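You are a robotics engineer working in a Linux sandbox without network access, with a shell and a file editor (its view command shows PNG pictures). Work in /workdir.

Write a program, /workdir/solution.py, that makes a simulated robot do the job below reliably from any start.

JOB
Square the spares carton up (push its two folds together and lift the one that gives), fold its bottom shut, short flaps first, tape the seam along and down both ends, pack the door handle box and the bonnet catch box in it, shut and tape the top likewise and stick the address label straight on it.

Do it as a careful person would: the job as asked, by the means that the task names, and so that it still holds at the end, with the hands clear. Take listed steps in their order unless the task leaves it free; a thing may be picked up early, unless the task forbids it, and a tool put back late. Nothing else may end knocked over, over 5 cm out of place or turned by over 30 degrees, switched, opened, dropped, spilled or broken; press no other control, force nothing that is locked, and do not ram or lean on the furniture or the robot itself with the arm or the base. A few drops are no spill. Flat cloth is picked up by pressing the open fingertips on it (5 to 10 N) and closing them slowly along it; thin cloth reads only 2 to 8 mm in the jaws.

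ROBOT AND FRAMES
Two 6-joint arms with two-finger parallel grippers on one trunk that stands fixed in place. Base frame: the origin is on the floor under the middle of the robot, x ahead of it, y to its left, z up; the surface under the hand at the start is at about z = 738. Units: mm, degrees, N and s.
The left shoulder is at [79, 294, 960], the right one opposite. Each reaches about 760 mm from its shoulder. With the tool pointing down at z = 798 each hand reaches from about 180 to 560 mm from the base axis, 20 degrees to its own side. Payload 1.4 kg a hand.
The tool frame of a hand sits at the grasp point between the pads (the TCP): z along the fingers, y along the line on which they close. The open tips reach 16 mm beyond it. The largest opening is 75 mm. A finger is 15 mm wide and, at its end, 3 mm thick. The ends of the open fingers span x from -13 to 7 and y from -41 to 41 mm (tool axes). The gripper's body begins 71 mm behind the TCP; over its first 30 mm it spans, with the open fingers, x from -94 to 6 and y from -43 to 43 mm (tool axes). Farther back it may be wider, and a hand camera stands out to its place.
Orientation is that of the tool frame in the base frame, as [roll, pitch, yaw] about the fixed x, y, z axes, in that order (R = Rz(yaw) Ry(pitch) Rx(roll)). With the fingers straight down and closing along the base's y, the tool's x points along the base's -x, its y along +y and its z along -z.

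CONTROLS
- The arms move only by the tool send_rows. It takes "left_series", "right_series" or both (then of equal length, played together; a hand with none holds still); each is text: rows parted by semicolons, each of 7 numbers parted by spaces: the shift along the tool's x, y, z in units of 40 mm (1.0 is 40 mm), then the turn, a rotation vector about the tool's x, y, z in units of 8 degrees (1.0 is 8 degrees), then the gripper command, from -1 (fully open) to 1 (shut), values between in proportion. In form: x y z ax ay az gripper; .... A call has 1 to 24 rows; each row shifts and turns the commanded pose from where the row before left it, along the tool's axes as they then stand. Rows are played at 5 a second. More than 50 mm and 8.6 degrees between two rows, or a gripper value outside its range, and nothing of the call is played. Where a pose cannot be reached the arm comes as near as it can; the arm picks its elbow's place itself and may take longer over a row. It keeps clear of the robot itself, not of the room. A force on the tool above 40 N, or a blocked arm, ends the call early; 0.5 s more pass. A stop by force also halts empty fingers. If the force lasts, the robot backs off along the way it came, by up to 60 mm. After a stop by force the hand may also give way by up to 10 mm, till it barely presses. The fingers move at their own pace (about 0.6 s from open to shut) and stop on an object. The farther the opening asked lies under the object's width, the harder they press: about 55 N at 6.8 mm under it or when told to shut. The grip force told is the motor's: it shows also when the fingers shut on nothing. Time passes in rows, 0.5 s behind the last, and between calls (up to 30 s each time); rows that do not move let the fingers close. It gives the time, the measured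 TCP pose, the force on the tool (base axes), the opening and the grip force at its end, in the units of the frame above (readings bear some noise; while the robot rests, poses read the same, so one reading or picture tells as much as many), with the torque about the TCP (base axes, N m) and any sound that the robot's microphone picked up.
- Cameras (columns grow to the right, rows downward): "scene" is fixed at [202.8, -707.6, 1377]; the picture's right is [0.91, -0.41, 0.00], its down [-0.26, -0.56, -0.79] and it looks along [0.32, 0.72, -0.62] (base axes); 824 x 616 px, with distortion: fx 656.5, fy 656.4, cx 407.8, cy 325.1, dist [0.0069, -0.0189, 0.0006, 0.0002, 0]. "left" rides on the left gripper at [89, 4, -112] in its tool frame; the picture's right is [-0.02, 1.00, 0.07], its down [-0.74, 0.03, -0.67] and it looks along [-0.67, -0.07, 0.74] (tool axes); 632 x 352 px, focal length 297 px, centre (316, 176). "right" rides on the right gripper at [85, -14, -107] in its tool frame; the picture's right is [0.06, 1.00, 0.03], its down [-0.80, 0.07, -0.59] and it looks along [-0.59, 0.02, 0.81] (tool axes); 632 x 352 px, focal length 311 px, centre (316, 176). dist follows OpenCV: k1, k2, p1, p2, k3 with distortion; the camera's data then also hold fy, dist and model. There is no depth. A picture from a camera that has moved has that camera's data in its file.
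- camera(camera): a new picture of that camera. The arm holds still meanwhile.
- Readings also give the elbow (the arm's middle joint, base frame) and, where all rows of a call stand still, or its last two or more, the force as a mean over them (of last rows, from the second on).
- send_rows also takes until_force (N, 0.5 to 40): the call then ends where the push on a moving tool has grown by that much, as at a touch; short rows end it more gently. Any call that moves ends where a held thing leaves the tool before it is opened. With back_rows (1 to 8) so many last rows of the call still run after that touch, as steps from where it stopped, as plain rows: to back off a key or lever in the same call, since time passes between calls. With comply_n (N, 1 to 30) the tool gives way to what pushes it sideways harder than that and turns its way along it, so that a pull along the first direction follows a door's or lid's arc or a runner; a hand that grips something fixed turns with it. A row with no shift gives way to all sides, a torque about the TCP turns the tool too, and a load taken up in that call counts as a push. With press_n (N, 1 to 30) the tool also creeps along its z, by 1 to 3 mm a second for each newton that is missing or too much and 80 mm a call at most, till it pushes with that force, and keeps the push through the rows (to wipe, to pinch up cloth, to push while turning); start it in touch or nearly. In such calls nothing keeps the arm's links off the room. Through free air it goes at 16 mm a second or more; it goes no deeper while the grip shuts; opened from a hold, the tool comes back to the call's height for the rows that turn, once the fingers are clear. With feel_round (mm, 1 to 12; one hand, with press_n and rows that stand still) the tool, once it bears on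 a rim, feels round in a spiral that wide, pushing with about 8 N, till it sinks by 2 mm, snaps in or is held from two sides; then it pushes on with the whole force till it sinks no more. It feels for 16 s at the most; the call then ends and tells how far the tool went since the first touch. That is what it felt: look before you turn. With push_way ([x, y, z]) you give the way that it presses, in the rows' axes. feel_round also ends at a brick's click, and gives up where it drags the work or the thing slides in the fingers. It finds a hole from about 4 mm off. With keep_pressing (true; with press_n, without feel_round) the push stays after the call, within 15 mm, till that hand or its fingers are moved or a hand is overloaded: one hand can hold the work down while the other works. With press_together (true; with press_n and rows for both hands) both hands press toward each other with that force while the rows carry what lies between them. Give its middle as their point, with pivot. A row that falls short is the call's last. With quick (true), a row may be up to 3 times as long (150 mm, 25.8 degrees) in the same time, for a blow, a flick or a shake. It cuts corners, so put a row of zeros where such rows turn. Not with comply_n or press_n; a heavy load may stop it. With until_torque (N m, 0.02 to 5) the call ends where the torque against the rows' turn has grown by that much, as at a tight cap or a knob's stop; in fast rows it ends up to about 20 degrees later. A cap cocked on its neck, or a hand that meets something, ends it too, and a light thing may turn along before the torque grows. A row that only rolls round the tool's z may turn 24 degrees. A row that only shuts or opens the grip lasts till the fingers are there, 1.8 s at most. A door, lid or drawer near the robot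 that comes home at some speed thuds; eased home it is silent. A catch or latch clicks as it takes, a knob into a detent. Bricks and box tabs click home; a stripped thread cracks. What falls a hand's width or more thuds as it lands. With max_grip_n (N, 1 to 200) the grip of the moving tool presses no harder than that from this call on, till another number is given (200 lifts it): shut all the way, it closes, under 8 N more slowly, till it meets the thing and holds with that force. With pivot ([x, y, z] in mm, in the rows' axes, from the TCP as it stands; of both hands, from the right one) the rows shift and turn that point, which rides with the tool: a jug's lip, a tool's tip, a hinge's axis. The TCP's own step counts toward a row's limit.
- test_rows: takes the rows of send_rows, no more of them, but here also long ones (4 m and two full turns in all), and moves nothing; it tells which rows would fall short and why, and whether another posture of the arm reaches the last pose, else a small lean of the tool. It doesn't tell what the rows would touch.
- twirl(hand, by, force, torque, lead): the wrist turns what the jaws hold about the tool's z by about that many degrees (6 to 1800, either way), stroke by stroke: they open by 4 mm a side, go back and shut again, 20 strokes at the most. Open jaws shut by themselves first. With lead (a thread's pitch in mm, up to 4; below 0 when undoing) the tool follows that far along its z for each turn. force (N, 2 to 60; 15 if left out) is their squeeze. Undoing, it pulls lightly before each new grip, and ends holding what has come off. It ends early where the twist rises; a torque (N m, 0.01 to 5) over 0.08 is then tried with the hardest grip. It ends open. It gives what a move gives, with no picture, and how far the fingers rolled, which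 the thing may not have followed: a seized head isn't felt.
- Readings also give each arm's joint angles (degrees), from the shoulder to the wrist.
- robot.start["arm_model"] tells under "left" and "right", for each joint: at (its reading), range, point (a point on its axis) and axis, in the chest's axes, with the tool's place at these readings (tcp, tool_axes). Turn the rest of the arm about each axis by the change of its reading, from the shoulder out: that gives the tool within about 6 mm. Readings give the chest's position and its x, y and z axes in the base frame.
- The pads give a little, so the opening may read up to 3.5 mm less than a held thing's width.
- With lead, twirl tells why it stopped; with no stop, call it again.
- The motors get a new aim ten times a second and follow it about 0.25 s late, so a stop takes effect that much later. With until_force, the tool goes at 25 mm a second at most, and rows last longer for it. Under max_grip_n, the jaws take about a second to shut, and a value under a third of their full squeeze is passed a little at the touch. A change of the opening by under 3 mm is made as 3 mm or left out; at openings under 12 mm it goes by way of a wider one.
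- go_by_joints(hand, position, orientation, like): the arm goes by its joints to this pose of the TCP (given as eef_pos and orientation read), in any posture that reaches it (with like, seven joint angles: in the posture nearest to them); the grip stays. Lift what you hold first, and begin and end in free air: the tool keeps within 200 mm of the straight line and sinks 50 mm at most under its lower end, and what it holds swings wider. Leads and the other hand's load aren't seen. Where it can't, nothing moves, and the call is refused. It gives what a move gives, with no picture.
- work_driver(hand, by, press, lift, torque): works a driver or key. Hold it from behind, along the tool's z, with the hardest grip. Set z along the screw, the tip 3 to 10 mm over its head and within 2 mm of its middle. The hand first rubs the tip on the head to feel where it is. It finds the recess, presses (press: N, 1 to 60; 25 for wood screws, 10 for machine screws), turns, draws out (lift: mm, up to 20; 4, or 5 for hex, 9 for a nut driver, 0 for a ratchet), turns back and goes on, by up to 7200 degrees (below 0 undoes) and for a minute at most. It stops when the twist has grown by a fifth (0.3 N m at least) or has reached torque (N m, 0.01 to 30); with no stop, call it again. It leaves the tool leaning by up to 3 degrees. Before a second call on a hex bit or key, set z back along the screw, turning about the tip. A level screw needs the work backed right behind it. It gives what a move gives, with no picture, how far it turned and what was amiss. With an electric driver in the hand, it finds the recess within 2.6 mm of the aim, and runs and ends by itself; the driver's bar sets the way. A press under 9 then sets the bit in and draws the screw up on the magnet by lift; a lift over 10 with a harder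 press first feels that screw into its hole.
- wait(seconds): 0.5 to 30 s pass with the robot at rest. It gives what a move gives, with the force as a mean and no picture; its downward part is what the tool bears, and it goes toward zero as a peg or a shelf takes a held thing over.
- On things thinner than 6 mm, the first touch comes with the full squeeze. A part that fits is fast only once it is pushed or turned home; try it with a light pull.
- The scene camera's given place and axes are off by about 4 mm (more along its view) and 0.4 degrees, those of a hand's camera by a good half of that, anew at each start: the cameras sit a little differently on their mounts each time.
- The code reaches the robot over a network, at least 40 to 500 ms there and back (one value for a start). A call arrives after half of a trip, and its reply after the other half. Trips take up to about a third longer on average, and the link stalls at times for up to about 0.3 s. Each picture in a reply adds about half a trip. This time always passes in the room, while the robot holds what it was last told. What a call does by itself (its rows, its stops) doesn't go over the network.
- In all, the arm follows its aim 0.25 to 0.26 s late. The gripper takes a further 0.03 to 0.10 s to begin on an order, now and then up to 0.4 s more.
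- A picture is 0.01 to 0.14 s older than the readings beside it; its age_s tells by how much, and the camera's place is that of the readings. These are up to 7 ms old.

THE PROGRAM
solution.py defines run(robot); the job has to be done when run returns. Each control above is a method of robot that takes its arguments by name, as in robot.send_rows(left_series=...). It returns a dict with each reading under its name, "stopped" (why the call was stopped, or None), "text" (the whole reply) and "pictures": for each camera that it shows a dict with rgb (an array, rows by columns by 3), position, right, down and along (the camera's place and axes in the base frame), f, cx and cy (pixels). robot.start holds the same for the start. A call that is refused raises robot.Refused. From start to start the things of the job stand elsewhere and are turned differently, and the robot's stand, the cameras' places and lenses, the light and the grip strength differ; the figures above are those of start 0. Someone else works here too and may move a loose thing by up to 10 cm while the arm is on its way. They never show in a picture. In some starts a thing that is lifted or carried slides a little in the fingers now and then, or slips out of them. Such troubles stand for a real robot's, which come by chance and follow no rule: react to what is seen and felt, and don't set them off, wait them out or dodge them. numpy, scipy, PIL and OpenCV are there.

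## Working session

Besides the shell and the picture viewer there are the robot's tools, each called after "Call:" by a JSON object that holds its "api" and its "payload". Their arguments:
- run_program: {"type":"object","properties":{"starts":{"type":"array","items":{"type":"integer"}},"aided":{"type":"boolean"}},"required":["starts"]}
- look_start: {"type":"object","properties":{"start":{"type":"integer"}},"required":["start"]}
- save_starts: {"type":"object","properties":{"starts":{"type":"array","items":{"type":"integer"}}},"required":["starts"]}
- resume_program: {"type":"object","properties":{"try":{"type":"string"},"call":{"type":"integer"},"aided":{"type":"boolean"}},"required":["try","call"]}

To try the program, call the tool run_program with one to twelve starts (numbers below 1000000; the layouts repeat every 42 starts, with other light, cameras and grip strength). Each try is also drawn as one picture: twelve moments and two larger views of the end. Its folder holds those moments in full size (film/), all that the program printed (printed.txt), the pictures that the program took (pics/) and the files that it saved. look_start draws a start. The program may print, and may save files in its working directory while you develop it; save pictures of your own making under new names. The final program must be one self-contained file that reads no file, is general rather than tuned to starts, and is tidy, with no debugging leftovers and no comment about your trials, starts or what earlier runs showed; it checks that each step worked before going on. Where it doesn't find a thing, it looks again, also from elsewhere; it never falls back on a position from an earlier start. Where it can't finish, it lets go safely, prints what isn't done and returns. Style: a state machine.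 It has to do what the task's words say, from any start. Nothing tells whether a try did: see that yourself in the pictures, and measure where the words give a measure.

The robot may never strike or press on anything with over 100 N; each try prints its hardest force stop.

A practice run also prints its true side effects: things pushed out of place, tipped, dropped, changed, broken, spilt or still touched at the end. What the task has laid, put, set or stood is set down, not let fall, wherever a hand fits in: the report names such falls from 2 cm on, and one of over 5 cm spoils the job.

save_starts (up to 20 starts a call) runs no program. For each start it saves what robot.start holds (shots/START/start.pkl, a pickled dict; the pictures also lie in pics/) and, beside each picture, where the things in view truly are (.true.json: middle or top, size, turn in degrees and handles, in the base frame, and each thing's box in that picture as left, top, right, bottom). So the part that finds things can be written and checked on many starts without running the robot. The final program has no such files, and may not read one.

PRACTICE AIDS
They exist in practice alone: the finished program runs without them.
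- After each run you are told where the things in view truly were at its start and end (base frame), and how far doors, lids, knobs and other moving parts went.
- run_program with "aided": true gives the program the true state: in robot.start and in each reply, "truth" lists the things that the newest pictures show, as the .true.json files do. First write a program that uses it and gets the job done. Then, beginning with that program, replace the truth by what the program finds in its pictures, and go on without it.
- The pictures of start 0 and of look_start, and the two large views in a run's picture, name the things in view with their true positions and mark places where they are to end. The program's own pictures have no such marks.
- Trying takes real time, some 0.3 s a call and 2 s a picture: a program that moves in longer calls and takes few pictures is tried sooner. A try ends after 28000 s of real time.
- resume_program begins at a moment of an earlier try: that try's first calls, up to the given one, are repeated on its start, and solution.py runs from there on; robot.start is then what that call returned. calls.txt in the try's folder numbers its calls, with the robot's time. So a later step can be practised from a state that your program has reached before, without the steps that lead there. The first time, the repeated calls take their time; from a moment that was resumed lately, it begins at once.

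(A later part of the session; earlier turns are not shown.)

View /workdir/v/a.png

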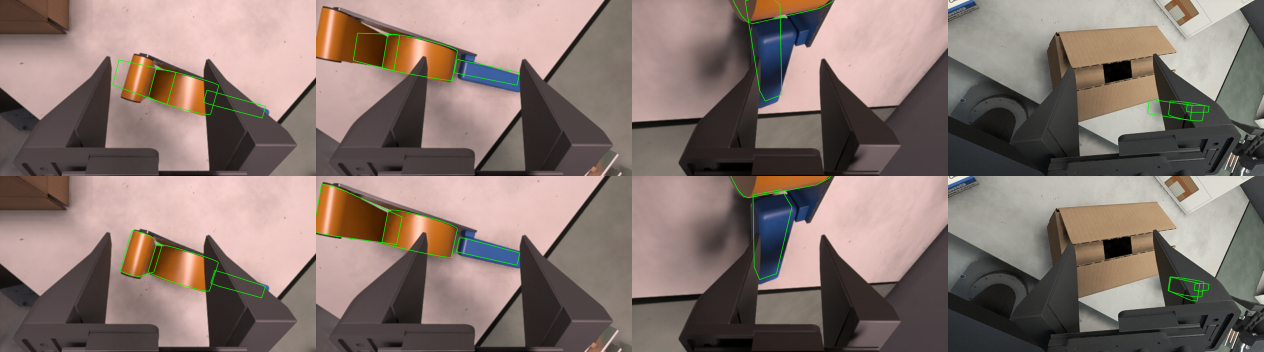

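```bash
cd /workdir; cat src/hooks.py | sed -n 14,60p; cat mk.py; cat s.py
```

```text
    return o
def _thaw(o,robot,seen):
    if isinstance(o,dict) and '__c' in o:
        if o['__c']=='robot': return robot
        if o['__id'] not in seen:
            seen[o['__id']]=x=object.__new__(globals()[o['__c']]); vars(x).update({k:_thaw(v,robot,seen) for k,v in o.items() if k[:2]!='__'})
        return seen[o['__id']]
    if isinstance(o,dict): return {k:_thaw(v,robot,seen) for k,v in o.items()}
    if type(o) in (list,tuple): return type(o)(_thaw(v,robot,seen) for v in o)
    return o
class _Rec:
    def __init__(s,robot): s.robot=robot; s.start=s.last=robot.start; s.Refused=robot.Refused; s.pics=0; s.truth={}
    def __getattr__(s,name):
        def call(**kw):
            r=getattr(s.robot,name)(**kw); s.pics+=name=='camera'
            if 'clock' in r: s.last=r
            s.truth.update({t['name']:dict(t,clock=s.last['clock']) for t in r.get('truth') or []})
            _CALLS.append((name,kw,{k:v for k,v in r.items() if k!='pictures'}))
            if name=='send_rows':
                for l in r['text'].split('\n'):
                    if l and not l.startswith(('left_','right_','chest','clock','left j','right j','stops so','hardest','stopped')): print('  !',r['clock'],l[:170])
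            return r
        return call
_vinit=View.__init__
def _vi(self,camera,picture,arms):
    _vinit(self,camera,picture,arms); self.number=_R.pics; _VIEWS.append(_freeze(self))
View.__init__=_vi
def run(robot):
    global _R,_J
    _R=_Rec(robot); _J=None
    try:
        if _RESUME:
            _J=_thaw(pickle.loads(zlib.decompress(base64.b64decode(_RESUME))),_R,{})
            _J.visits=Counter()
        else: _J=Job(_R)
        _main(_J)
    except Exception as e: print('CRASH',repr(e)[:200],' '.join('%s:%d'%(f.name,f.lineno) for f in _tb.extract_tb(e.__traceback__)[3:]))
    finally: print('peak MB',__import__('resource').getrusage(0).ru_maxrss//1024); pickle.dump(dict(calls=_CALLS,views=_VIEWS,snaps=_SNAPS,end=_freeze(_J)),open('log.pkl','wb'))
def _main(job): job.run()
"""python3 mk.py [final] [x=EXP] [r=RUNDIR:SNAP]  builds solution.py"""
import sys,pickle,base64,zlib,glob,os
A=dict((a+'=').split('=')[:2] for a in sys.argv[1:])
src=''.join(open('src/%s.py'%n).read() for n in ('kin','rig','eyes','things','ways','job') if os.path.exists('src/%s.py'%n))
if 'final' not in A:
    res=None
    if 'r' in A:
        d,k,*st=A['r'].split(':'); d=glob.glob('runs/'+d)[0]; L=pickle.load(open(d+'/log.pkl','rb'))
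        name,clock,snap=L['snaps'][int(k)]
        if st: snap['at_state']=st[0]
        C=[l.split() for l in open(d+'/calls.txt') if 'camera' not in l]; n=min(C,key=lambda l:abs(float(l[1])-clock))
        print('resume',d[5:],name,clock,'call',n); res=base64.b64encode(zlib.compress(pickle.dumps(snap)))
    src+=open('src/hooks.py').read()+'_RESUME=%r\n'%res+(open('src/hooks2.py').read() if os.path.exists('src/hooks2.py') else '')+(open('exp/%s.py'%A['x']).read() if 'x' in A else '')
if 'final' not in A: src+='_VERB=%r; _STOP=%r; _MAXREC=%s\n'%('v' in A,A.get('s'),A.get('m',99))
open('solution.py','w').write(src); compile(src,'solution.py','exec')
"""python3 s.py [RUNNO]: compact summary of all tries of a run"""
import sys,glob,re,os
ds=sorted(glob.glob('runs/*')); n=sys.argv[1] if len(sys.argv)>1 else os.path.basename(ds[-1])[:3]
for d in sorted(glob.glob('runs/'+n+'*')):
    if not os.path.exists(d+'/out.txt'): print(d,open(d+'/printed.txt').read()[-700:]); continue
    L=open(d+'/out.txt').read().split('\n'); out=[]; st=''; snaps=[]
    for l in L:
        m=re.match(r'(\d+) (\w+) t(\d+)',l)
        if m: st='%s:%s t%s'%m.groups(); continue
        if 'heard' in l:
            if 'snap' in l: snaps.append(l.split()[1].split('.')[0])
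            if set(re.findall(r'[a-z]+',l))<={'heard','rip','snap'}: continue
        if l.startswith('  see'):
            m=re.search(r'err \[(.*?)\] (\S+)',l); bad='NOT' in l
            if m: e=[abs(float(x)) for x in m[1].split()]; bad|=(max(e[:2])>9 or abs(float(m[2]))>4) and e[2]<15
            bad|=any(abs(float(a)-float(b))>12 and min(float(a),float(b))<80 for a,b in re.findall(r'(-?\d+)/(-?\d+)',l)) and (not m or e[2]<15)
            if not bad or (m and e[2]>15): continue
        if l.startswith(('  gauge','  bench','    ')) or 'changed by as much' in l or not l: continue
        if l.startswith('  sight') and abs(float(l.split()[3]))<10 and abs(float(l.split()[5]))<4: continue
        out.append(('' if l.startswith(('  tape','  label','The','Not')) else '['+st+'] ')+re.sub(' +',' ',l.strip())[:150])
    print('==',d[5:],st,'snaps',*snaps); print(*['  '+o for o in out[:int(os.environ.get('N',14))]],sep='\n')
```

```bash
cd /workdir && wc -l src/*.py && cat mm.sh && cat src/hooks2.py
```

```text
    90 src/dev0.py
   170 src/dev1.py
   287 src/eyes.py
    52 src/hooks.py
    63 src/hooks2.py
  1038 src/job.py
   223 src/kin.py
   144 src/kin0.py
   181 src/kin_old.py
   362 src/rig.py
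   549 src/things.py
   309 src/ways.py
  3468 total
# sh mm.sh "a,b" "c,d" [args]: two mocks in parallel
cd /workdir; export OMP_NUM_THREADS=1 OPENBLAS_NUM_THREADS=1
python3 -u tools/mock.py $1 $3 > /tmp/m1.txt 2>&1 & python3 -u tools/mock.py $2 $3 > /tmp/m2.txt 2>&1; wait; cat /tmp/m1.txt /tmp/m2.txt | cut -c1-220
_T0=_time.process_time()
def _truth_of(t):
    """true frame of a thing (moved into the calibrated frame once the gauge is known)"""
    T=_R.truth; n={'tape gun':'blue tape gun','address label':'label feeder','carton':'spares carton'}.get(t.name,t.name); G=getattr(_J,'gauge',np.eye(4)); extra=''
    if t.name=='carton':
        T={k.replace('spares carton ',''):v for k,v in T.items() if v['clock']>=_R.last['clock']-12}
        wall=[n for n in ('left wall','right wall','back wall') if n in T][0]
        w=-unit(T[wall]['axis']); th=T[wall]['now'] if wall!='back wall' else 180-T[wall]['now']
        u=sum(sg*unit(T[n]['axis']) for n,sg in (('back bottom flap',1),('back top flap',-1),('front bottom flap',-1),('front top flap',1)) if n in T)
        R=axes(np.cross(u,w),u); d=R@vec(cos(th),0,sin(th))*75; a=R[:,0]*105
        c=np.mean([vec(*T[n]['pivot'])-o for n,o in (('left wall',-a+d),('right wall',a-d),('back wall',a+d)) if n in T],0); up=w[2]>.5
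        fl=[T.get(s+(' top' if up else ' bottom')+' flap',{}).get('now',np.nan) for s in (('right','front','left','back') if up else SIDES)]
        extra='skew %.0f/%.0f rblf '%(t.skew,180-th if up else th)+' '.join('%.0f/%.0f'%(getattr(t,s),a) for s,a in zip(SIDES,fl))+(' TILT %.0f'%np.degrees(np.arccos(w[2])) if .1<abs(w[2])<.997 else '')
        return G@pose(c,rot(Z,heading(u))),t.middle,extra
    return G@level(*T[n]['centre'][:2],T[n]['foot_top_z'][0],T[n]['yaw']),t.frame[:3,3],'tilt %s'%T[n]['tilt'] if T[n]['tilt'] else ''
def _cmp(t,tag=''):
    try: F,p,x=_truth_of(t); e='err %s %.1f %s'%((p-F[:3,3]).round().astype(int),wrap(t.yaw-heading(F[:3,0]),180),x)
    except Exception as ex: e='skew %.0f rblf %s'%(t.skew,[int(getattr(t,s)) for s in SIDES]) if t.name=='carton' else ''
    print('  see',t.name[:6],'#%d'%_R.pics,'(%.0f %.0f %.0f)'%(t.x,t.y,t.yaw),e,tag)
def _wrap(cls,name,after):
    f=getattr(cls,name)
    def g(self,*a,**k): r=f(self,*a,**k); after(self,r,*a,**k); return r
    setattr(cls,name,g)
_wrap(Thing,'follow',lambda t,r,views,*a:_cmp(t,'%.2f'%t.likeness(t.clearest(views,2))+('' if r else ' NOT FOUND')))
def _gauge(j,r):
    if _R.truth:
        TH=[j.carton,j.feeder,*j.boxes]+[j.gun]*('blue tape gun' in _R.truth)
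        A=np.array([t.frame[:3,3] for t in TH]); A[0]=j.carton.middle
        _R.truth={k:dict(v,clock=1e9) for k,v in _R.truth.items()}; B=np.array([_truth_of(t)[0][:3,3] for t in TH]); up=np.array([[0,0,150]])
        R=Rotation.align_vectors(np.r_[A-A.mean(0),up],np.r_[B-B.mean(0),up])[0].as_matrix(); j.gauge=pose(A.mean(0)-R@B.mean(0),R); print('  gauge',A.mean(0)-B.mean(0),to_rotvec(R),'worst',np.abs(apply(j.gauge,B)-A).max(0))
        _R.truth={k:dict(v,clock=0) for k,v in _R.truth.items()}
    print('  bench',j.bench.frame[:3,3],round(heading(j.bench.frame[:3,0])),*['%s (%.0f %.0f %.0f)'%(t.name[:4],t.x,t.y,t.yaw) for t in j.things()])
def _gauge2(j,r):
    try: _gauge(j,r)
    except Exception as e: print('  no gauge',repr(e))
_wrap(Job,'survey',_gauge2)
_VERB=False
def _fol(rig,r,*a,**ways):
    if _VERB:
        C=_J.carton.top if _J.at_state in('tape','label','fold_short','fold_long') else _J.carton.frame; print('    t%.0f'%_R.last['clock'],*[x for h in ways for x in (h[0],apply(inv(C)@rig.arms[h].place,rig.arms[h].point).round().astype(int),'lag',(rig.arms[h].lag@C[:3,:3]).round().astype(int),'w%.0f'%rig.arms[h].width)],' '.join('%s%.0f'%(''.join(w[0] for w in n.split()[2:4]),t['now']) for n,t in sorted(_R.truth.items()) if abs(t.get('now',0))>2 and abs(t['now']-90)>3.5 and t['clock']==_R.last['clock'] and 'k wall' not in n and 'ht wall' not in n and not (_J.carton.lower and 'bottom' in n)))
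_wrap(Rig,'follow',_fol)
_wrap(Rig,'choose',lambda s,r,h,*a,**k:_VERB and print('    choose',h,r if np.ndim(r[0])==0 else ''))
_step=Job.step; _STOP=None
def _st(self,state):
    global _FIRST
    if _RESUME and state=='come_home': state=self.at_state
    self.at_state=state
    if self.leaflet: self.rig.wait(0.5)
    _SNAPS.append((state,_R.last['clock'],pickle.loads(pickle.dumps(_freeze(self))))); print('%d %s t%.0f cpu%.0f'%(len(_SNAPS)-1,state,_R.last['clock'],_time.process_time()-_T0))
    if (state==_STOP and len(_SNAPS)>1) or not hasattr(self,state) or sum(s[0]=='recover' for s in _SNAPS)>_MAXREC: return None
    return _step(self,state)
Job.step=_st
_wrap(HeldGun,'sight',lambda h,r,b:print('  sight #%d slid %.0f swung %.1f support %.0f'%(_R.pics,h.slid,h.swung,h.support([b])[0])))
_TC=[None]
def _tc(c,r,v): _TC[0]=r
_wrap(Carton,'tape_contrast',_tc)
_ct=Job.check_tape
def _ct2(self):
    try: return _ct(self)
    finally: _TC[0] and print('  tape #%d'%_R.pics,(100*_TC[0][0]).round(),'top min %.0f nan %d'%(100*np.nanmin(_TC[0][1]),np.isnan(_TC[0][1]).sum()),(100*_TC[0][2]).round())
Job.check_tape=_ct2
def _lf(l,r,views): F=inv(_J.carton.top)@l.frame; print('  label #%d at'%_R.pics,F[:2,3].round(),'yaw %.1f like %.2f'%(heading(F[:3,0]),l.likeness(views)))
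_wrap(Label,'fit',_lf)
```

```bash
cd /workdir && sh mm.sh 8 16 2>&1 | tail -20
```

```text
8 ok None t1346 calls 647 pics 98 cpu 45 lay_outs 1
16 ok None t1361 calls 667 pics 104 cpu 47 lay_outs 2
```

```bash
cd /workdir && sed -n 1,520p src/job.py
```

```text
# ---------------------------------------------------------------- looking and handling

HOME = {"left": vec(-50, -5, 95, 80, 0, 0), "right": vec(36, -18, 108, 80, 0, 0)}
REST = {"left": vec(-35, -38, 108, 80, 0, 0), "right": vec(-5, -38, 108, 80, 0, 0)}
FOLDED = vec(0, -55, 112, 82, 0, 0)
UNSEEN_ROOM = [block(np.eye(4), (0, -1500, 0), (1500, 1500, 855)),
               block(level(158, 321, 0, -38), (0, 0, 0), (1500, 900, 2500)),
               block(np.eye(4), (520, -1500, 0), (1500, 1500, 1040)),
               block(np.eye(4), (290, -1500, 0), (1500, -400, 1040))]
SURVEY = {"left": [(330, 170), (560, 100), (420, -130)],
          "right": [(300, 250), (560, 100), (420, -130), (450, -560), (190, -520)]}
# Where the carton best stands (x, y, yaws) for each piece of work, and the ground that it then takes.
STANDS = {"short": (378, -70, (-83, -77, -89)), "long": (385, -70, (-41, -48, -34)),
          "tape": (412, -100, (-43,)), "turn": (400, -85, (-55, -63, -47))}
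GROUND = dict.fromkeys(STANDS, ((-122, -92, 0), (122, 92, 100))) | {"turn": ((-118, -170, 0), (118, 135, 100))}


def spread_out(postures, count):
    """Picks postures that differ most, in the order of a short round trip."""
    scaled = postures / postures.std(0)
    distance = np.linalg.norm(scaled[:, None] - scaled, axis=-1)
    picked = [0]
    while len(picked) < count:
        picked.append(distance[picked].min(0).argmax())
    trip = [picked.pop()]
    while picked:
        trip.append(min(picked, key=lambda i: np.linalg.norm(postures[i] - postures[trip[-1]])))
        picked.remove(trip[-1])
    return postures[trip]


def room_for(points, frames, blocks):
    """For each frame, how far the points, given in that frame, stay from the blocks."""
    return gaps_to_blocks((apply(frames, points), 0), blocks).min(-1)


def effort(start, goals):
    """A measure, in mm, of the way from a pose on the bench to each of some others."""
    turn = np.degrees(np.arccos(np.clip(goals[..., :3, 0] @ start[:3, 0], -1, 1)))
    return np.linalg.norm(goals[..., :3, 3] - start[:3, 3], axis=-1) + 2 * turn


def first_good(choices, merit, enough):
    """The first choice whose merit is enough, or else the best one."""
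    merits = []
    for choice in choices:
        merits.append(merit(choice))
        if merits[-1] >= enough:
            break
    return choices[np.argmax(merits)]


def nearer_hand(thing):
    return min(HANDS, key=lambda hand: np.linalg.norm(BASE[hand] - thing.middle))


def from_above(frames, grips):
    """For each frame and grip, the poses over the grip and at it."""
    at = frames[..., None, :, :] @ grips
    return np.stack([pose(65 * Z) @ at, at], -3)


class Worker:
    """Knows where the things are, and handles them."""

    def __init__(self, robot):
        self.rig = Rig(robot)
        self.eyes, self.arms = Eyes(self.rig), self.rig.arms
        self.carton, self.gun, self.feeder = Carton(), Gun(), Feeder()
        self.boxes = [SmallBox("door handle box", "red", 128.0, (.346, .276)),
                      SmallBox("bonnet catch box", "blue", 84.0, (.611, .447))]
        self.bench = self.leaflet = None
        self.waiting, self.packed, self.stands = list(self.boxes), [], {}

    def things(self, *but):
        """The things that stand on the bench."""
        away = [*but, *self.packed, *[arm.thing for arm in self.arms.values()]]
        return [thing for thing in (self.carton, self.gun, self.feeder, self.leaflet, *self.boxes)
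                if thing not in away]

    def blocks(self, *but):
        return [part for thing in self.things(*but) for part in thing.blocks()]

    def room(self, *but):
        return self.bench.blocks() + self.blocks(*but) if self.leaflet else UNSEEN_ROOM

    def rest(self, hand):
        self.rig.travel(hand, link_frames(hand, REST[hand])[-1], self.room())

    def travel(self, hand, goal):
        """If the hand finds no free way, first the other hand and then this one go to rest."""
        for mover in (other_hand(hand), hand):
            with suppress(NoRoom):
                return self.rig.travel(hand, goal, self.room())
            if not self.arms[mover].busy:
                with suppress(NoRoom):
                    self.rest(mover)
        return self.rig.travel(hand, goal, self.room())

    def plan(self, hand, make, options, but=(), **demands):
        """The best of a hand's ways; the things named in but may be touched."""
        return make(*self.rig.choose(hand, make, options, self.room(*but), **demands))

    def best_room(self, hand, make, options, blocks, opening=0, other=None):
        """The most room that any of a hand's ways has."""
        ways = np.array([poses_of(make(*option)) for option in itertools.product(*options)])
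        return self.rig.rate(hand, ways, blocks, opening, other=other).max()

    def plan_both(self, make, options, cost, thing=None, hands=HANDS):
        """The best ways of the hands at the carton or another thing."""
        ways, other = {}, None
        for hand in hands:
            ways[hand] = self.plan(hand, partial(make, hand), options, [thing or self.carton],
                                   cost=partial(cost, hand), other=other)
            other = shunned(arm_balls(hand, joints_for(hand, poses_of(ways[hand]))[0], 0))
        return ways

    def begin(self, ways, **openings):
        self.rig.jaws(**dict.fromkeys(ways, 0) | openings)
        for hand in set(HANDS) - set(ways):
            if not self.arms[hand].busy:
                self.rest(hand)
        for hand, way in ways.items():
            self.travel(hand, way[0])
        for hand, way in ways.items():
            if apart(self.arms[hand].aim, poses_of(way)[0])[0] > 1:
                self.rig.travel(hand, way[0], self.room())

    def along(self, ways, first, last, step=8):
        self.rig.follow(step, 5, **{hand: way[first:last] for hand, way in ways.items()})

    def look_over(self, thing, hands, attempt=0):
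        views = []
        for hand in hands:
            toward = unit((BASE[hand] - thing.middle) * (1, 1, 0))
            place = (thing.middle + Z * (330 + 25 * attempt)
                     + rot(Z, 55 * attempt * (-1) ** attempt) @ toward * thing.stand_off)
            place[0] = max(place[0], 200)
            try:
                views += self.eyes.look_at(hand, thing.middle, place, self.room(),
                                           thing.frame[:3, 0] * (thing is self.gun))
            except NoRoom:
                continue
        return views + (self.eyes.look("scene") if thing is self.carton or attempt else [])

    def find_in(self, views, thing, reach=170):
        alike = [other for other in self.things() if other.name != thing.name
                 and (other is self.gun or other is self.feeder and not isinstance(thing, Carton))]
        return thing.follow([view.without(alike) for view in views], self.bench, reach,
                            self.bench.beyond() + [part for other in alike for part in other.blocks()])

    def scan(self, hand):
        """Takes pictures of all of the bench that a hand can look at."""
        views = []
        for x, y in SURVEY[hand]:
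            target = vec(x, y, 760)
            place = target + 370 * Z + 150 * unit(BASE[hand] - target) * (x > 200)
            with suppress(NoRoom):
                views += self.eyes.look_at(hand, target, place, self.room())
        return views

    def locate(self, thing, hands=HANDS):
        """Looks where a thing is now; if it is not seen, it looks again from elsewhere."""
        for attempt, reach in enumerate((170, 250, 500, 700)):
            views = self.look_over(thing, hands, attempt)
            if attempt == 3:
                views += self.scan(hands[-1])
            if views and self.find_in(views, thing, reach):
                return views
        raise Trouble(f"the {thing.name} was not found")

    def find_any_way(self, views, thing, reach):
        """Finds a thing of which it is not known on which face it lies."""
        found = [guess for guess in thing.guesses() if views and self.find_in(views, guess, reach)]
        if found:
            vars(thing).update(vars(max(found, key=lambda guess: guess.support(views)[0])))
        return bool(found)

    def locate_either_way(self):
        if not self.find_any_way(self.look_over(self.carton, HANDS), self.carton, 250):
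            self.locate(self.carton)

    def locate_fallen(self, thing):
        """Looks from several sides where a thing has come to rest, and on which face."""
        views, found = [], False
        for attempt in range(3):
            views += self.look_over(thing, [nearer_hand(thing)], attempt)
            if attempt == 1 and not found:
                views += self.scan("right") + self.scan("left")
            shown = [view.without([self.leaflet] + [self.carton] * (thing is self.gun)) for view in views]
            found = self.find_any_way(shown, thing, 250 if found else 700)
        if not found:
            raise Trouble(f"the {thing.name} was not found")

    def pick(self, hand, thing, grip, views, squeeze=None):
        """Takes a thing that the views have just shown, after a last look from above it."""
        rig, seen_at = self.rig, thing.frame
        self.begin({hand: [shifted(seen_at @ grip, 65 * Z)]}, **{hand: min(thing.girth + 26, 75)})
        rig.settle(hand)
        last = self.eyes.look(hand)
        if not self.find_in(last, thing) or effort(seen_at, thing.frame) > 45:
            raise Trouble(f"the {thing.name} is no longer where it was")
        if effort(seen_at, thing.frame) < 25:
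            self.find_in(views + last, thing)
        rig.go(10, **{hand: thing.frame @ grip})
        rig.settle(hand)
        for _ in range(2):
            rig.jaws(squeeze or thing.squeeze, **{hand: 0})
        self.arms[hand].take(thing, grip)
        if self.arms[hand].holds:
            rig.go(8, **{hand: shifted(thing.frame @ grip, 60 * Z)})
        if not self.arms[hand].holds:
            raise Trouble(f"the {thing.name} is not in the jaws as it should be")

    def put_down(self, hand, goal):
        rig, arm = self.rig, self.arms[hand]
        thing, at = arm.thing, goal @ arm.grip
        if arm.aim[2, 3] > at[2, 3] + 30:
            self.travel(hand, shifted(at, 60 * Z))
        rig.go(10, **{hand: shifted(at, 15 * Z)})
        rig.settle(hand)
        arm.point = apply(inv(arm.grip), thing.balance)
        rig.go(5, **{hand: (at, -Z * thing.weight)})
        thing.put(goal)
        thing.fallen = False
        arm.take(None)
        arm.push = NO_PUSH
        rig.jaws(**{hand: min(thing.girth + 20, 75)})
        rig.go(12, **{hand: shifted(at, 65 * Z)})

    def grip_room(self, hand, thing, frames, grips):
        """The room that each grip has on the thing in each frame."""
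        opening = min(thing.girth + 26, 75)
        pads = [(-3, side * (opening / 2 + 2), -4, 3) for side in EITHER]
        return self.rig.rate(hand, from_above(frames, grips), self.room(thing), opening, pads)

    def carry(self, thing, hands, grips, goals, views):
        """Carries a thing to the first of the goals that a hand can take it to."""
        choices = []
        for hand in hands if len(goals) else ():
            here = self.grip_room(hand, thing, thing.frame, grips)
            usable = grips[here > min(6, max(here.max() - 1, -3))]
            if len(usable):
                rooms = np.minimum(self.grip_room(hand, thing, np.array(goals), usable), 10)
                choices += [(first, hand, usable[rooms[first].argmax()])
                            for first in np.flatnonzero(rooms.max(1) > 2)[:1]]
        if choices:
            first, hand, grip = min(choices)
            self.pick(hand, thing, grip, views)
            return self.put_down(hand, goals[first])
        raise NoRoom(f"no hand can carry the {thing.name} to a free place")

    def drag(self, thing, tracks, press):
        """Draws a thing by fingertips that press on it, each along its track."""
        ways = self.plan_both(lambda hand, *option: dragging_way(hand, tracks[hand], press, *option),
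                              DRAGGING, lambda hand, pitch, roll: abs(pitch - 10) / 4 + abs(roll) / 9,
                              thing, tracks)
        self.begin(ways)
        self.along(ways, 1, -2)
        self.rig.steer({hand: way[-3] for hand, way in ways.items()}, NO_PUSH)
        self.along(ways, -2, None)

    def draw_nearer(self, thing, grips, hands=HANDS):
        """Draws a thing by a fingertip on its top to where it can be gripped."""
        span = vec(*range(-240, 241, 20))
        goals = self.bench.places(thing.x + span, thing.y + span, [thing.yaw])
        goals = goals[(room_for(thing.outline(), goals, self.bench.beyond()) > 10) & (effort(thing.frame, goals) > 30)]
        gripped = np.max([self.grip_room(hand, thing, goals, grips).max(1) for hand in hands], 0) > 14
        for goal in sorted(goals[gripped], key=partial(effort, thing.frame)):
            gaps = room_for(thing.outline(), np.linspace(thing.frame, goal, 12), self.blocks(thing))
            behind = np.sign(apply(inv(goal), thing.middle)[1])
            top = thing.balance[0], thing.girth * behind / 4, thing.size[2] + 2
            for hand in HANDS if gaps.min() >= min(8, gaps[0] - 2) else ():
                with suppress(NoRoom):
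                    self.drag(thing, {hand: [apply(thing.frame, top), apply(goal, top)]}, 3.5 + 1.7 * thing.weight)
                    return thing.put(goal)
        raise NoRoom(f"the {thing.name} is out of reach")

    def park(self, box, zones, packer):
        """Puts a box outside some zones, if it can be where the hand that is to pack it can take it."""
        with_fingers = patch(-box.size / 2 - 20 * Y, box.size / 2 + 20 * Y)
        grips = box_grips(box, (0, 8, 15, 22, 30, 45), (0, 18, -18), (0, 12, -12))
        goals = self.bench.places(range(200, 720, 20), range(-200, 420, 20), range(0, 360, 20))
        goals = goals[room_for(box.outline(), goals, zones + self.bench.beyond()) > 8]
        goals = goals[room_for(with_fingers, goals, self.blocks(box)) > 8]
        handy = self.grip_room(packer, box, goals, box_grips(box)).max(1) > 12
        for _ in range(4):
            views = self.locate(box, [nearer_hand(box)])
            with suppress(NoRoom):
                return self.carry(box, HANDS, grips, goals[np.argsort(effort(box.frame, goals) - 1000 * handy)], views)
            self.draw_nearer(box, grips)
        raise Trouble(f"the {box.name} could not be moved")

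    def gun_sweep(self, top, grip):
        """The balls of the right arm and the gun on their way down the carton's near end."""
        arm = copy.copy(self.arms["right"])
        arm.take(self.gun, grip)
        return arm.sweeps(taping_way(top, grip, TAPE_DOWN[::4] + TAPE_CUT + TAPE_LEAVE))

    def stand_for(self, work, movable=()):
        """Where the carton is to stand for some work; it keeps to the right of things yet to be moved."""
        def room(frame):
            blocks = self.room(self.carton, *movable)
            inside = apply(inv(self.bench.frame), frame[:3, 3])[0] - 88
            least = 9 + min(inside, room_for(patch(*GROUND[work]), frame, self.blocks(self.carton, *movable)))
            for carton in (Carton.standing(frame, 0), Carton.standing(frame, 90)):
                if least > -5:
                    least = min(least, *[self.best_room(*move, blocks) for move in moves_of(work, carton)])
                if least > -5 and work == "tape":
                    least = min(least, self.best_room("left", partial(steadying_way, carton.top), PRESSING,
                                                      blocks, 0, self.gun_sweep(carton.top, TAPING_GRIP)))
            return least

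        x, y, yaws = STANDS[work]
        liked = self.bench.at(x, y - 60 * bool(movable), yaws[0])
        frames = sorted(self.bench.places(range(x - 15, x + 61, 15), range(y - 120, y + 21, 20), yaws),
                        key=partial(effort, liked))
        if apart(liked, self.carton.frame)[0] < 45 and min(yaws) - 3 < self.carton.yaw < max(yaws) + 3:
            frames.insert(0, self.carton.frame)
        return first_good(frames, room, 9)

    def room_to_slide(self, goal):
        return min(self.best_room(hand, partial(sliding_way, self.carton, goal, hand), SLIDING,
                                  self.room(self.carton)) for hand in HANDS)

    def slide(self, goal):
        """Slides the standing carton between the fingertips, and looks where it has got to."""
        carton = self.carton
        for _ in range(4):
            if effort(carton.frame, goal) < 20:
                return
            stop = first_good([blend(carton.frame, goal, part) for part in (1, .5, .3)], self.room_to_slide, 5)
            ways = self.plan_both(partial(sliding_way, carton, stop), SLIDING,
                                  lambda hand, side, tilt, lean: abs(abs(lean) - 25) / 3 + 9 * (tilt < 30))
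            self.begin(ways)
            self.along(ways, 1, 4)
            self.rig.steer({hand: way[3] for hand, way in ways.items()}, stop[:3, 0])
            carton.put(stop)
            self.along(ways, 4, None)
            self.locate(carton)
        if effort(carton.frame, goal) > 35:
            raise Trouble("the carton does not slide where it should")

    def crease(self):
        """Folds the long flaps in: first the far one, which then keeps the short flaps down."""
        def make(hand, *option):
            return creasing_way(carton.hinge(sides[hand]), getattr(carton, sides[hand]), hand == "right", *option)

        carton, sides = self.carton, {"left": "back", "right": "front"}
        ways = self.plan_both(make, CREASING, lambda hand, side, lean: 0.6 * abs(lean))
        self.begin(ways)
        for hand, ready in (("left", 1), ("right", 10)):
            self.along(ways, max(ready - 2, 0), ready + 1)
            self.rig.bend(hand, ways[hand][ready:ready + 7], -carton.hinge(sides[hand])[:3, 1])
        self.rig.wait(12)
        carton.back = carton.front = 50.0
        self.along(ways, -3, None, 12)

    def gun_places(self, ways, zones=()):
        """Places for the gun, clear of the work and of some zones, where the right hand has room
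        for one of some ways that are given in the gun's frame. The nearest come first."""
        zones = [*zones, *[block(frame, (-200, -170, 0), (200, 135, 100)) for frame in self.stands.values()]]
        goals = self.bench.places(range(180, 520, 20), range(-800, -340, 20), range(-45, 100, 5))
        goals = goals[room_for(patch((-100, -50), (130, 50)), goals, self.bench.beyond()) > 0]
        goals = goals[room_for(self.gun.outline(), goals, zones + self.blocks(self.gun)) > 12]
        goals = goals[self.room_at_gun(goals, ways).max(1) > 14]
        return sorted(goals, key=partial(effort, self.gun.frame))[:100]

    def room_at_gun(self, frames, ways):
        return np.stack([self.rig.rate("right", frames[..., None, :, :] @ way, self.room(self.gun), 48)
                         for way in ways], -1)

    def move_gun(self, places, views):
        """Carries the gun to one of some places, or else draws it to where that may be done."""
        gun = self.gun
        grips = ON_BACK @ GUN_GRIPS if gun.lie else GUN_GRIPS
        try:
            self.carry(gun, ["right"], grips, places, views)
        except NoRoom:
            self.draw_nearer(gun, grips[:6], ["right"])

    def flip_gun(self, views):
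        """Turns over the gun that lies plate up: it swings down in a loose grip, and is laid
        down to the other side. Where there is no room for that, the gun is moved first."""
        gun, rig, arm = self.gun, self.rig, self.arms["right"]
        options = list(itertools.product(*HOISTING))
        ups = ON_BACK @ np.array([hoisting_way(*option) for option in options])
        rooms = self.room_at_gun(gun.frame, ups).reshape(-1, len(HOISTING[2]))
        for (side, pitch), room in zip(itertools.product(*HOISTING[:2]), rooms):
            downs = [hoisting_way(-side, 47 - pitch, lean) for lean in HOISTING[2]]
            if room.max() > 4 and (goals := self.gun_places(downs)):
                break
        else:
            return self.move_gun(self.gun_places(ups[:len(HOISTING[2])]), views)
        up = ON_BACK @ hoisting_way(side, pitch, HOISTING[2][np.minimum(room, 12).argmax()])
        down = goals[0] @ downs[np.minimum(self.room_at_gun(goals[0], downs), 14).argmax()][::-1]
        self.pick("right", gun, up[1], views, 10)
        rig.follow(10, 5, right=list(gun.frame @ up[2:]))
        rig.jaws(30, right=0)
        gun.lie = 0
        gun.put(goals[0])
        arm.take(gun, gun_grip(-side, 102 - pitch, along=-122))
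        self.travel("right", down[0])
        arm.take(None)
        rig.follow(8, 5, right=[(station, 2 * Z) for station in down[1:-1]])
        rig.jaws(right=48)
        rig.go(12, right=down[-1])

    def back_off(self):
        """Eases all pushes, draws the hands clear and sets down what they still hold."""
        rig = self.rig
        for hand, arm in reversed(self.arms.items()):
            if arm.thing and not arm.holds:
                below = arm.place @ inv(arm.grip)
                arm.thing.put(self.bench.at(*below[:2, 3], heading(below[:3, 0])))
                arm.thing.fallen = True
                arm.take(None)
            with suppress(Trouble):
                rig.swing(hand, [arm.read_joints + arm.offsets])
                if not arm.thing and arm.width > arm.opening + 1:
                    rig.jaws(**{hand: min(arm.width + 15, 75)})
        for hand, arm in self.arms.items():
            ways = np.array([[shifted(arm.aim, 70 * unit(up * Z - back * arm.aim[:3, 2]))]
                             for up, back in ((0, 1), (1, 1), (1, 0))])
            room = rig.rate(hand, ways, self.room(), arm.width, arm.held,
                            self.arms[other_hand(hand)].balls())
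            with suppress(Trouble):
                rig.go(10, **{hand: ways[room.argmax(), 0]})
                rig.realign(hand)
        for hand, arm in self.arms.items():
            if arm.thing:
                self.put_down(hand, arm.thing.frame)


def box_grips(box, pitches=(6, 0, 12), places=(0,), rolls=(0,)):
    return np.array([pose(along * X) @ box_grip(box, side, pitch, roll)
                     for roll, along, pitch, side in itertools.product(rolls, places, pitches, EITHER)])


# ---------------------------------------------------------------- the job

STEPS = ("square the carton", "fold the bottom", "tape the bottom", "pack the door handle box",
         "pack the bonnet catch box", "fold the top", "tape the top", "stick the label on straight",
         "put the tape gun back")
GO_BACK = {"stand_up": "fold_short", "tape": "check_tape", "check_tape": "take_gun", "check_pack": "pack",
           "arrange": "pack", "sweep": "check_pack", "peel": "make_way", "label": "check_label", "check_label": "make_way"}


class Job(Worker):
    """The state machine: each state does a step, checks it, and names the next state."""

    def __init__(self, robot):
        super().__init__(robot)
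        self.views, self.features = [], []
        self.gun_place = self.label_hold = None
        self.movable = list(self.boxes)
        self.visits, self.done, self.failed = Counter(), set(), None

    @property
    def end(self):
        return "top" if self.packed else "bottom"

    def come_home(self):
        for hand, arm in self.arms.items():
            drawn_in = FOLDED if hand == "left" and arm.joints[0] > 0 else HOME[hand]
            arm.opening = 0
            self.rig.swing(hand, [np.r_[yaw, drawn_in[1:]] for yaw in (arm.joints[0], HOME[hand][0])]
                           + [HOME[hand]])
        return "survey"

    def look_around(self):
        """Takes pictures of the bench from many postures of each arm."""
        def keep(views):
            self.views += views
            self.features += [features_of(view) for view in views]

        rig, eyes, random = self.rig, self.eyes, self.eyes.random
        keep(eyes.look(*CAMERAS))
        for hand in HANDS[::-1]:
            marked = [vec(500, -200, 820)]
            for view, (rays, _) in zip(self.views, self.features):
                rays = rays @ view.place[:3, :3].T
                marked += list(view.place[:3, 3] + rays * (820 - view.place[2, 3]) / rays[:, 2:])
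            middle = np.median([p for p in marked if 250 < p[0] < 950 and -750 < p[1] < 300], 0)
            middle = 0.7 * middle + 0.3 * vec(400, -80, 740)
            places = random.uniform((50, -500, 980), (500, 300, 1280), (15000, 3))
            places = places[np.abs(np.linalg.norm(places - middle, axis=1) - 510) < 210]
            targets = middle + random.uniform(-70, 70, places.shape)
            for q in spread_out(eyes.viewpoints(hand, targets, places, UNSEEN_ROOM)[0], 18):
                with suppress(NoRoom):
                    rig.travel(hand, link_frames(hand, q)[-1], UNSEEN_ROOM)
                    keep(eyes.look(hand))
            keep(self.scan(hand))
            rig.travel(hand, link_frames(hand, HOME[hand])[-1], UNSEEN_ROOM)

    def survey(self):
        """Calibrates the arms and finds the bench and all that is on it."""
        def find(thing, views, **steps):
            thing.search(views, 700, taken)
            if self.bench:
                thing.put(self.bench.at(thing.x, thing.y, thing.yaw))
            thing.refine(thing.clearest(views, 16), x=7, y=7, yaw=4, **steps)
            if thing.likeness(thing.clearest(views, 3)) < thing.sure:
                raise Trouble(f"the {thing.name} was not found")

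        self.look_around()
        spots = self.eyes.calibrate(self.views, self.features)
        views, taken, self.bench = self.views[-47:], [], None
        find(self.carton, views, z=6)
        self.bench = Bench(views, self.carton.z)
        taken += self.bench.beyond()
        for thing in (self.gun, self.feeder):
            find(thing, views, z=6)
            taken += thing.blocks()
        self.bench.level_with([self.carton, self.gun, self.feeder])
        views = [view.without([self.gun, self.feeder]) for view in views]
        for box in self.boxes:
            find(box, views, length=8)
```

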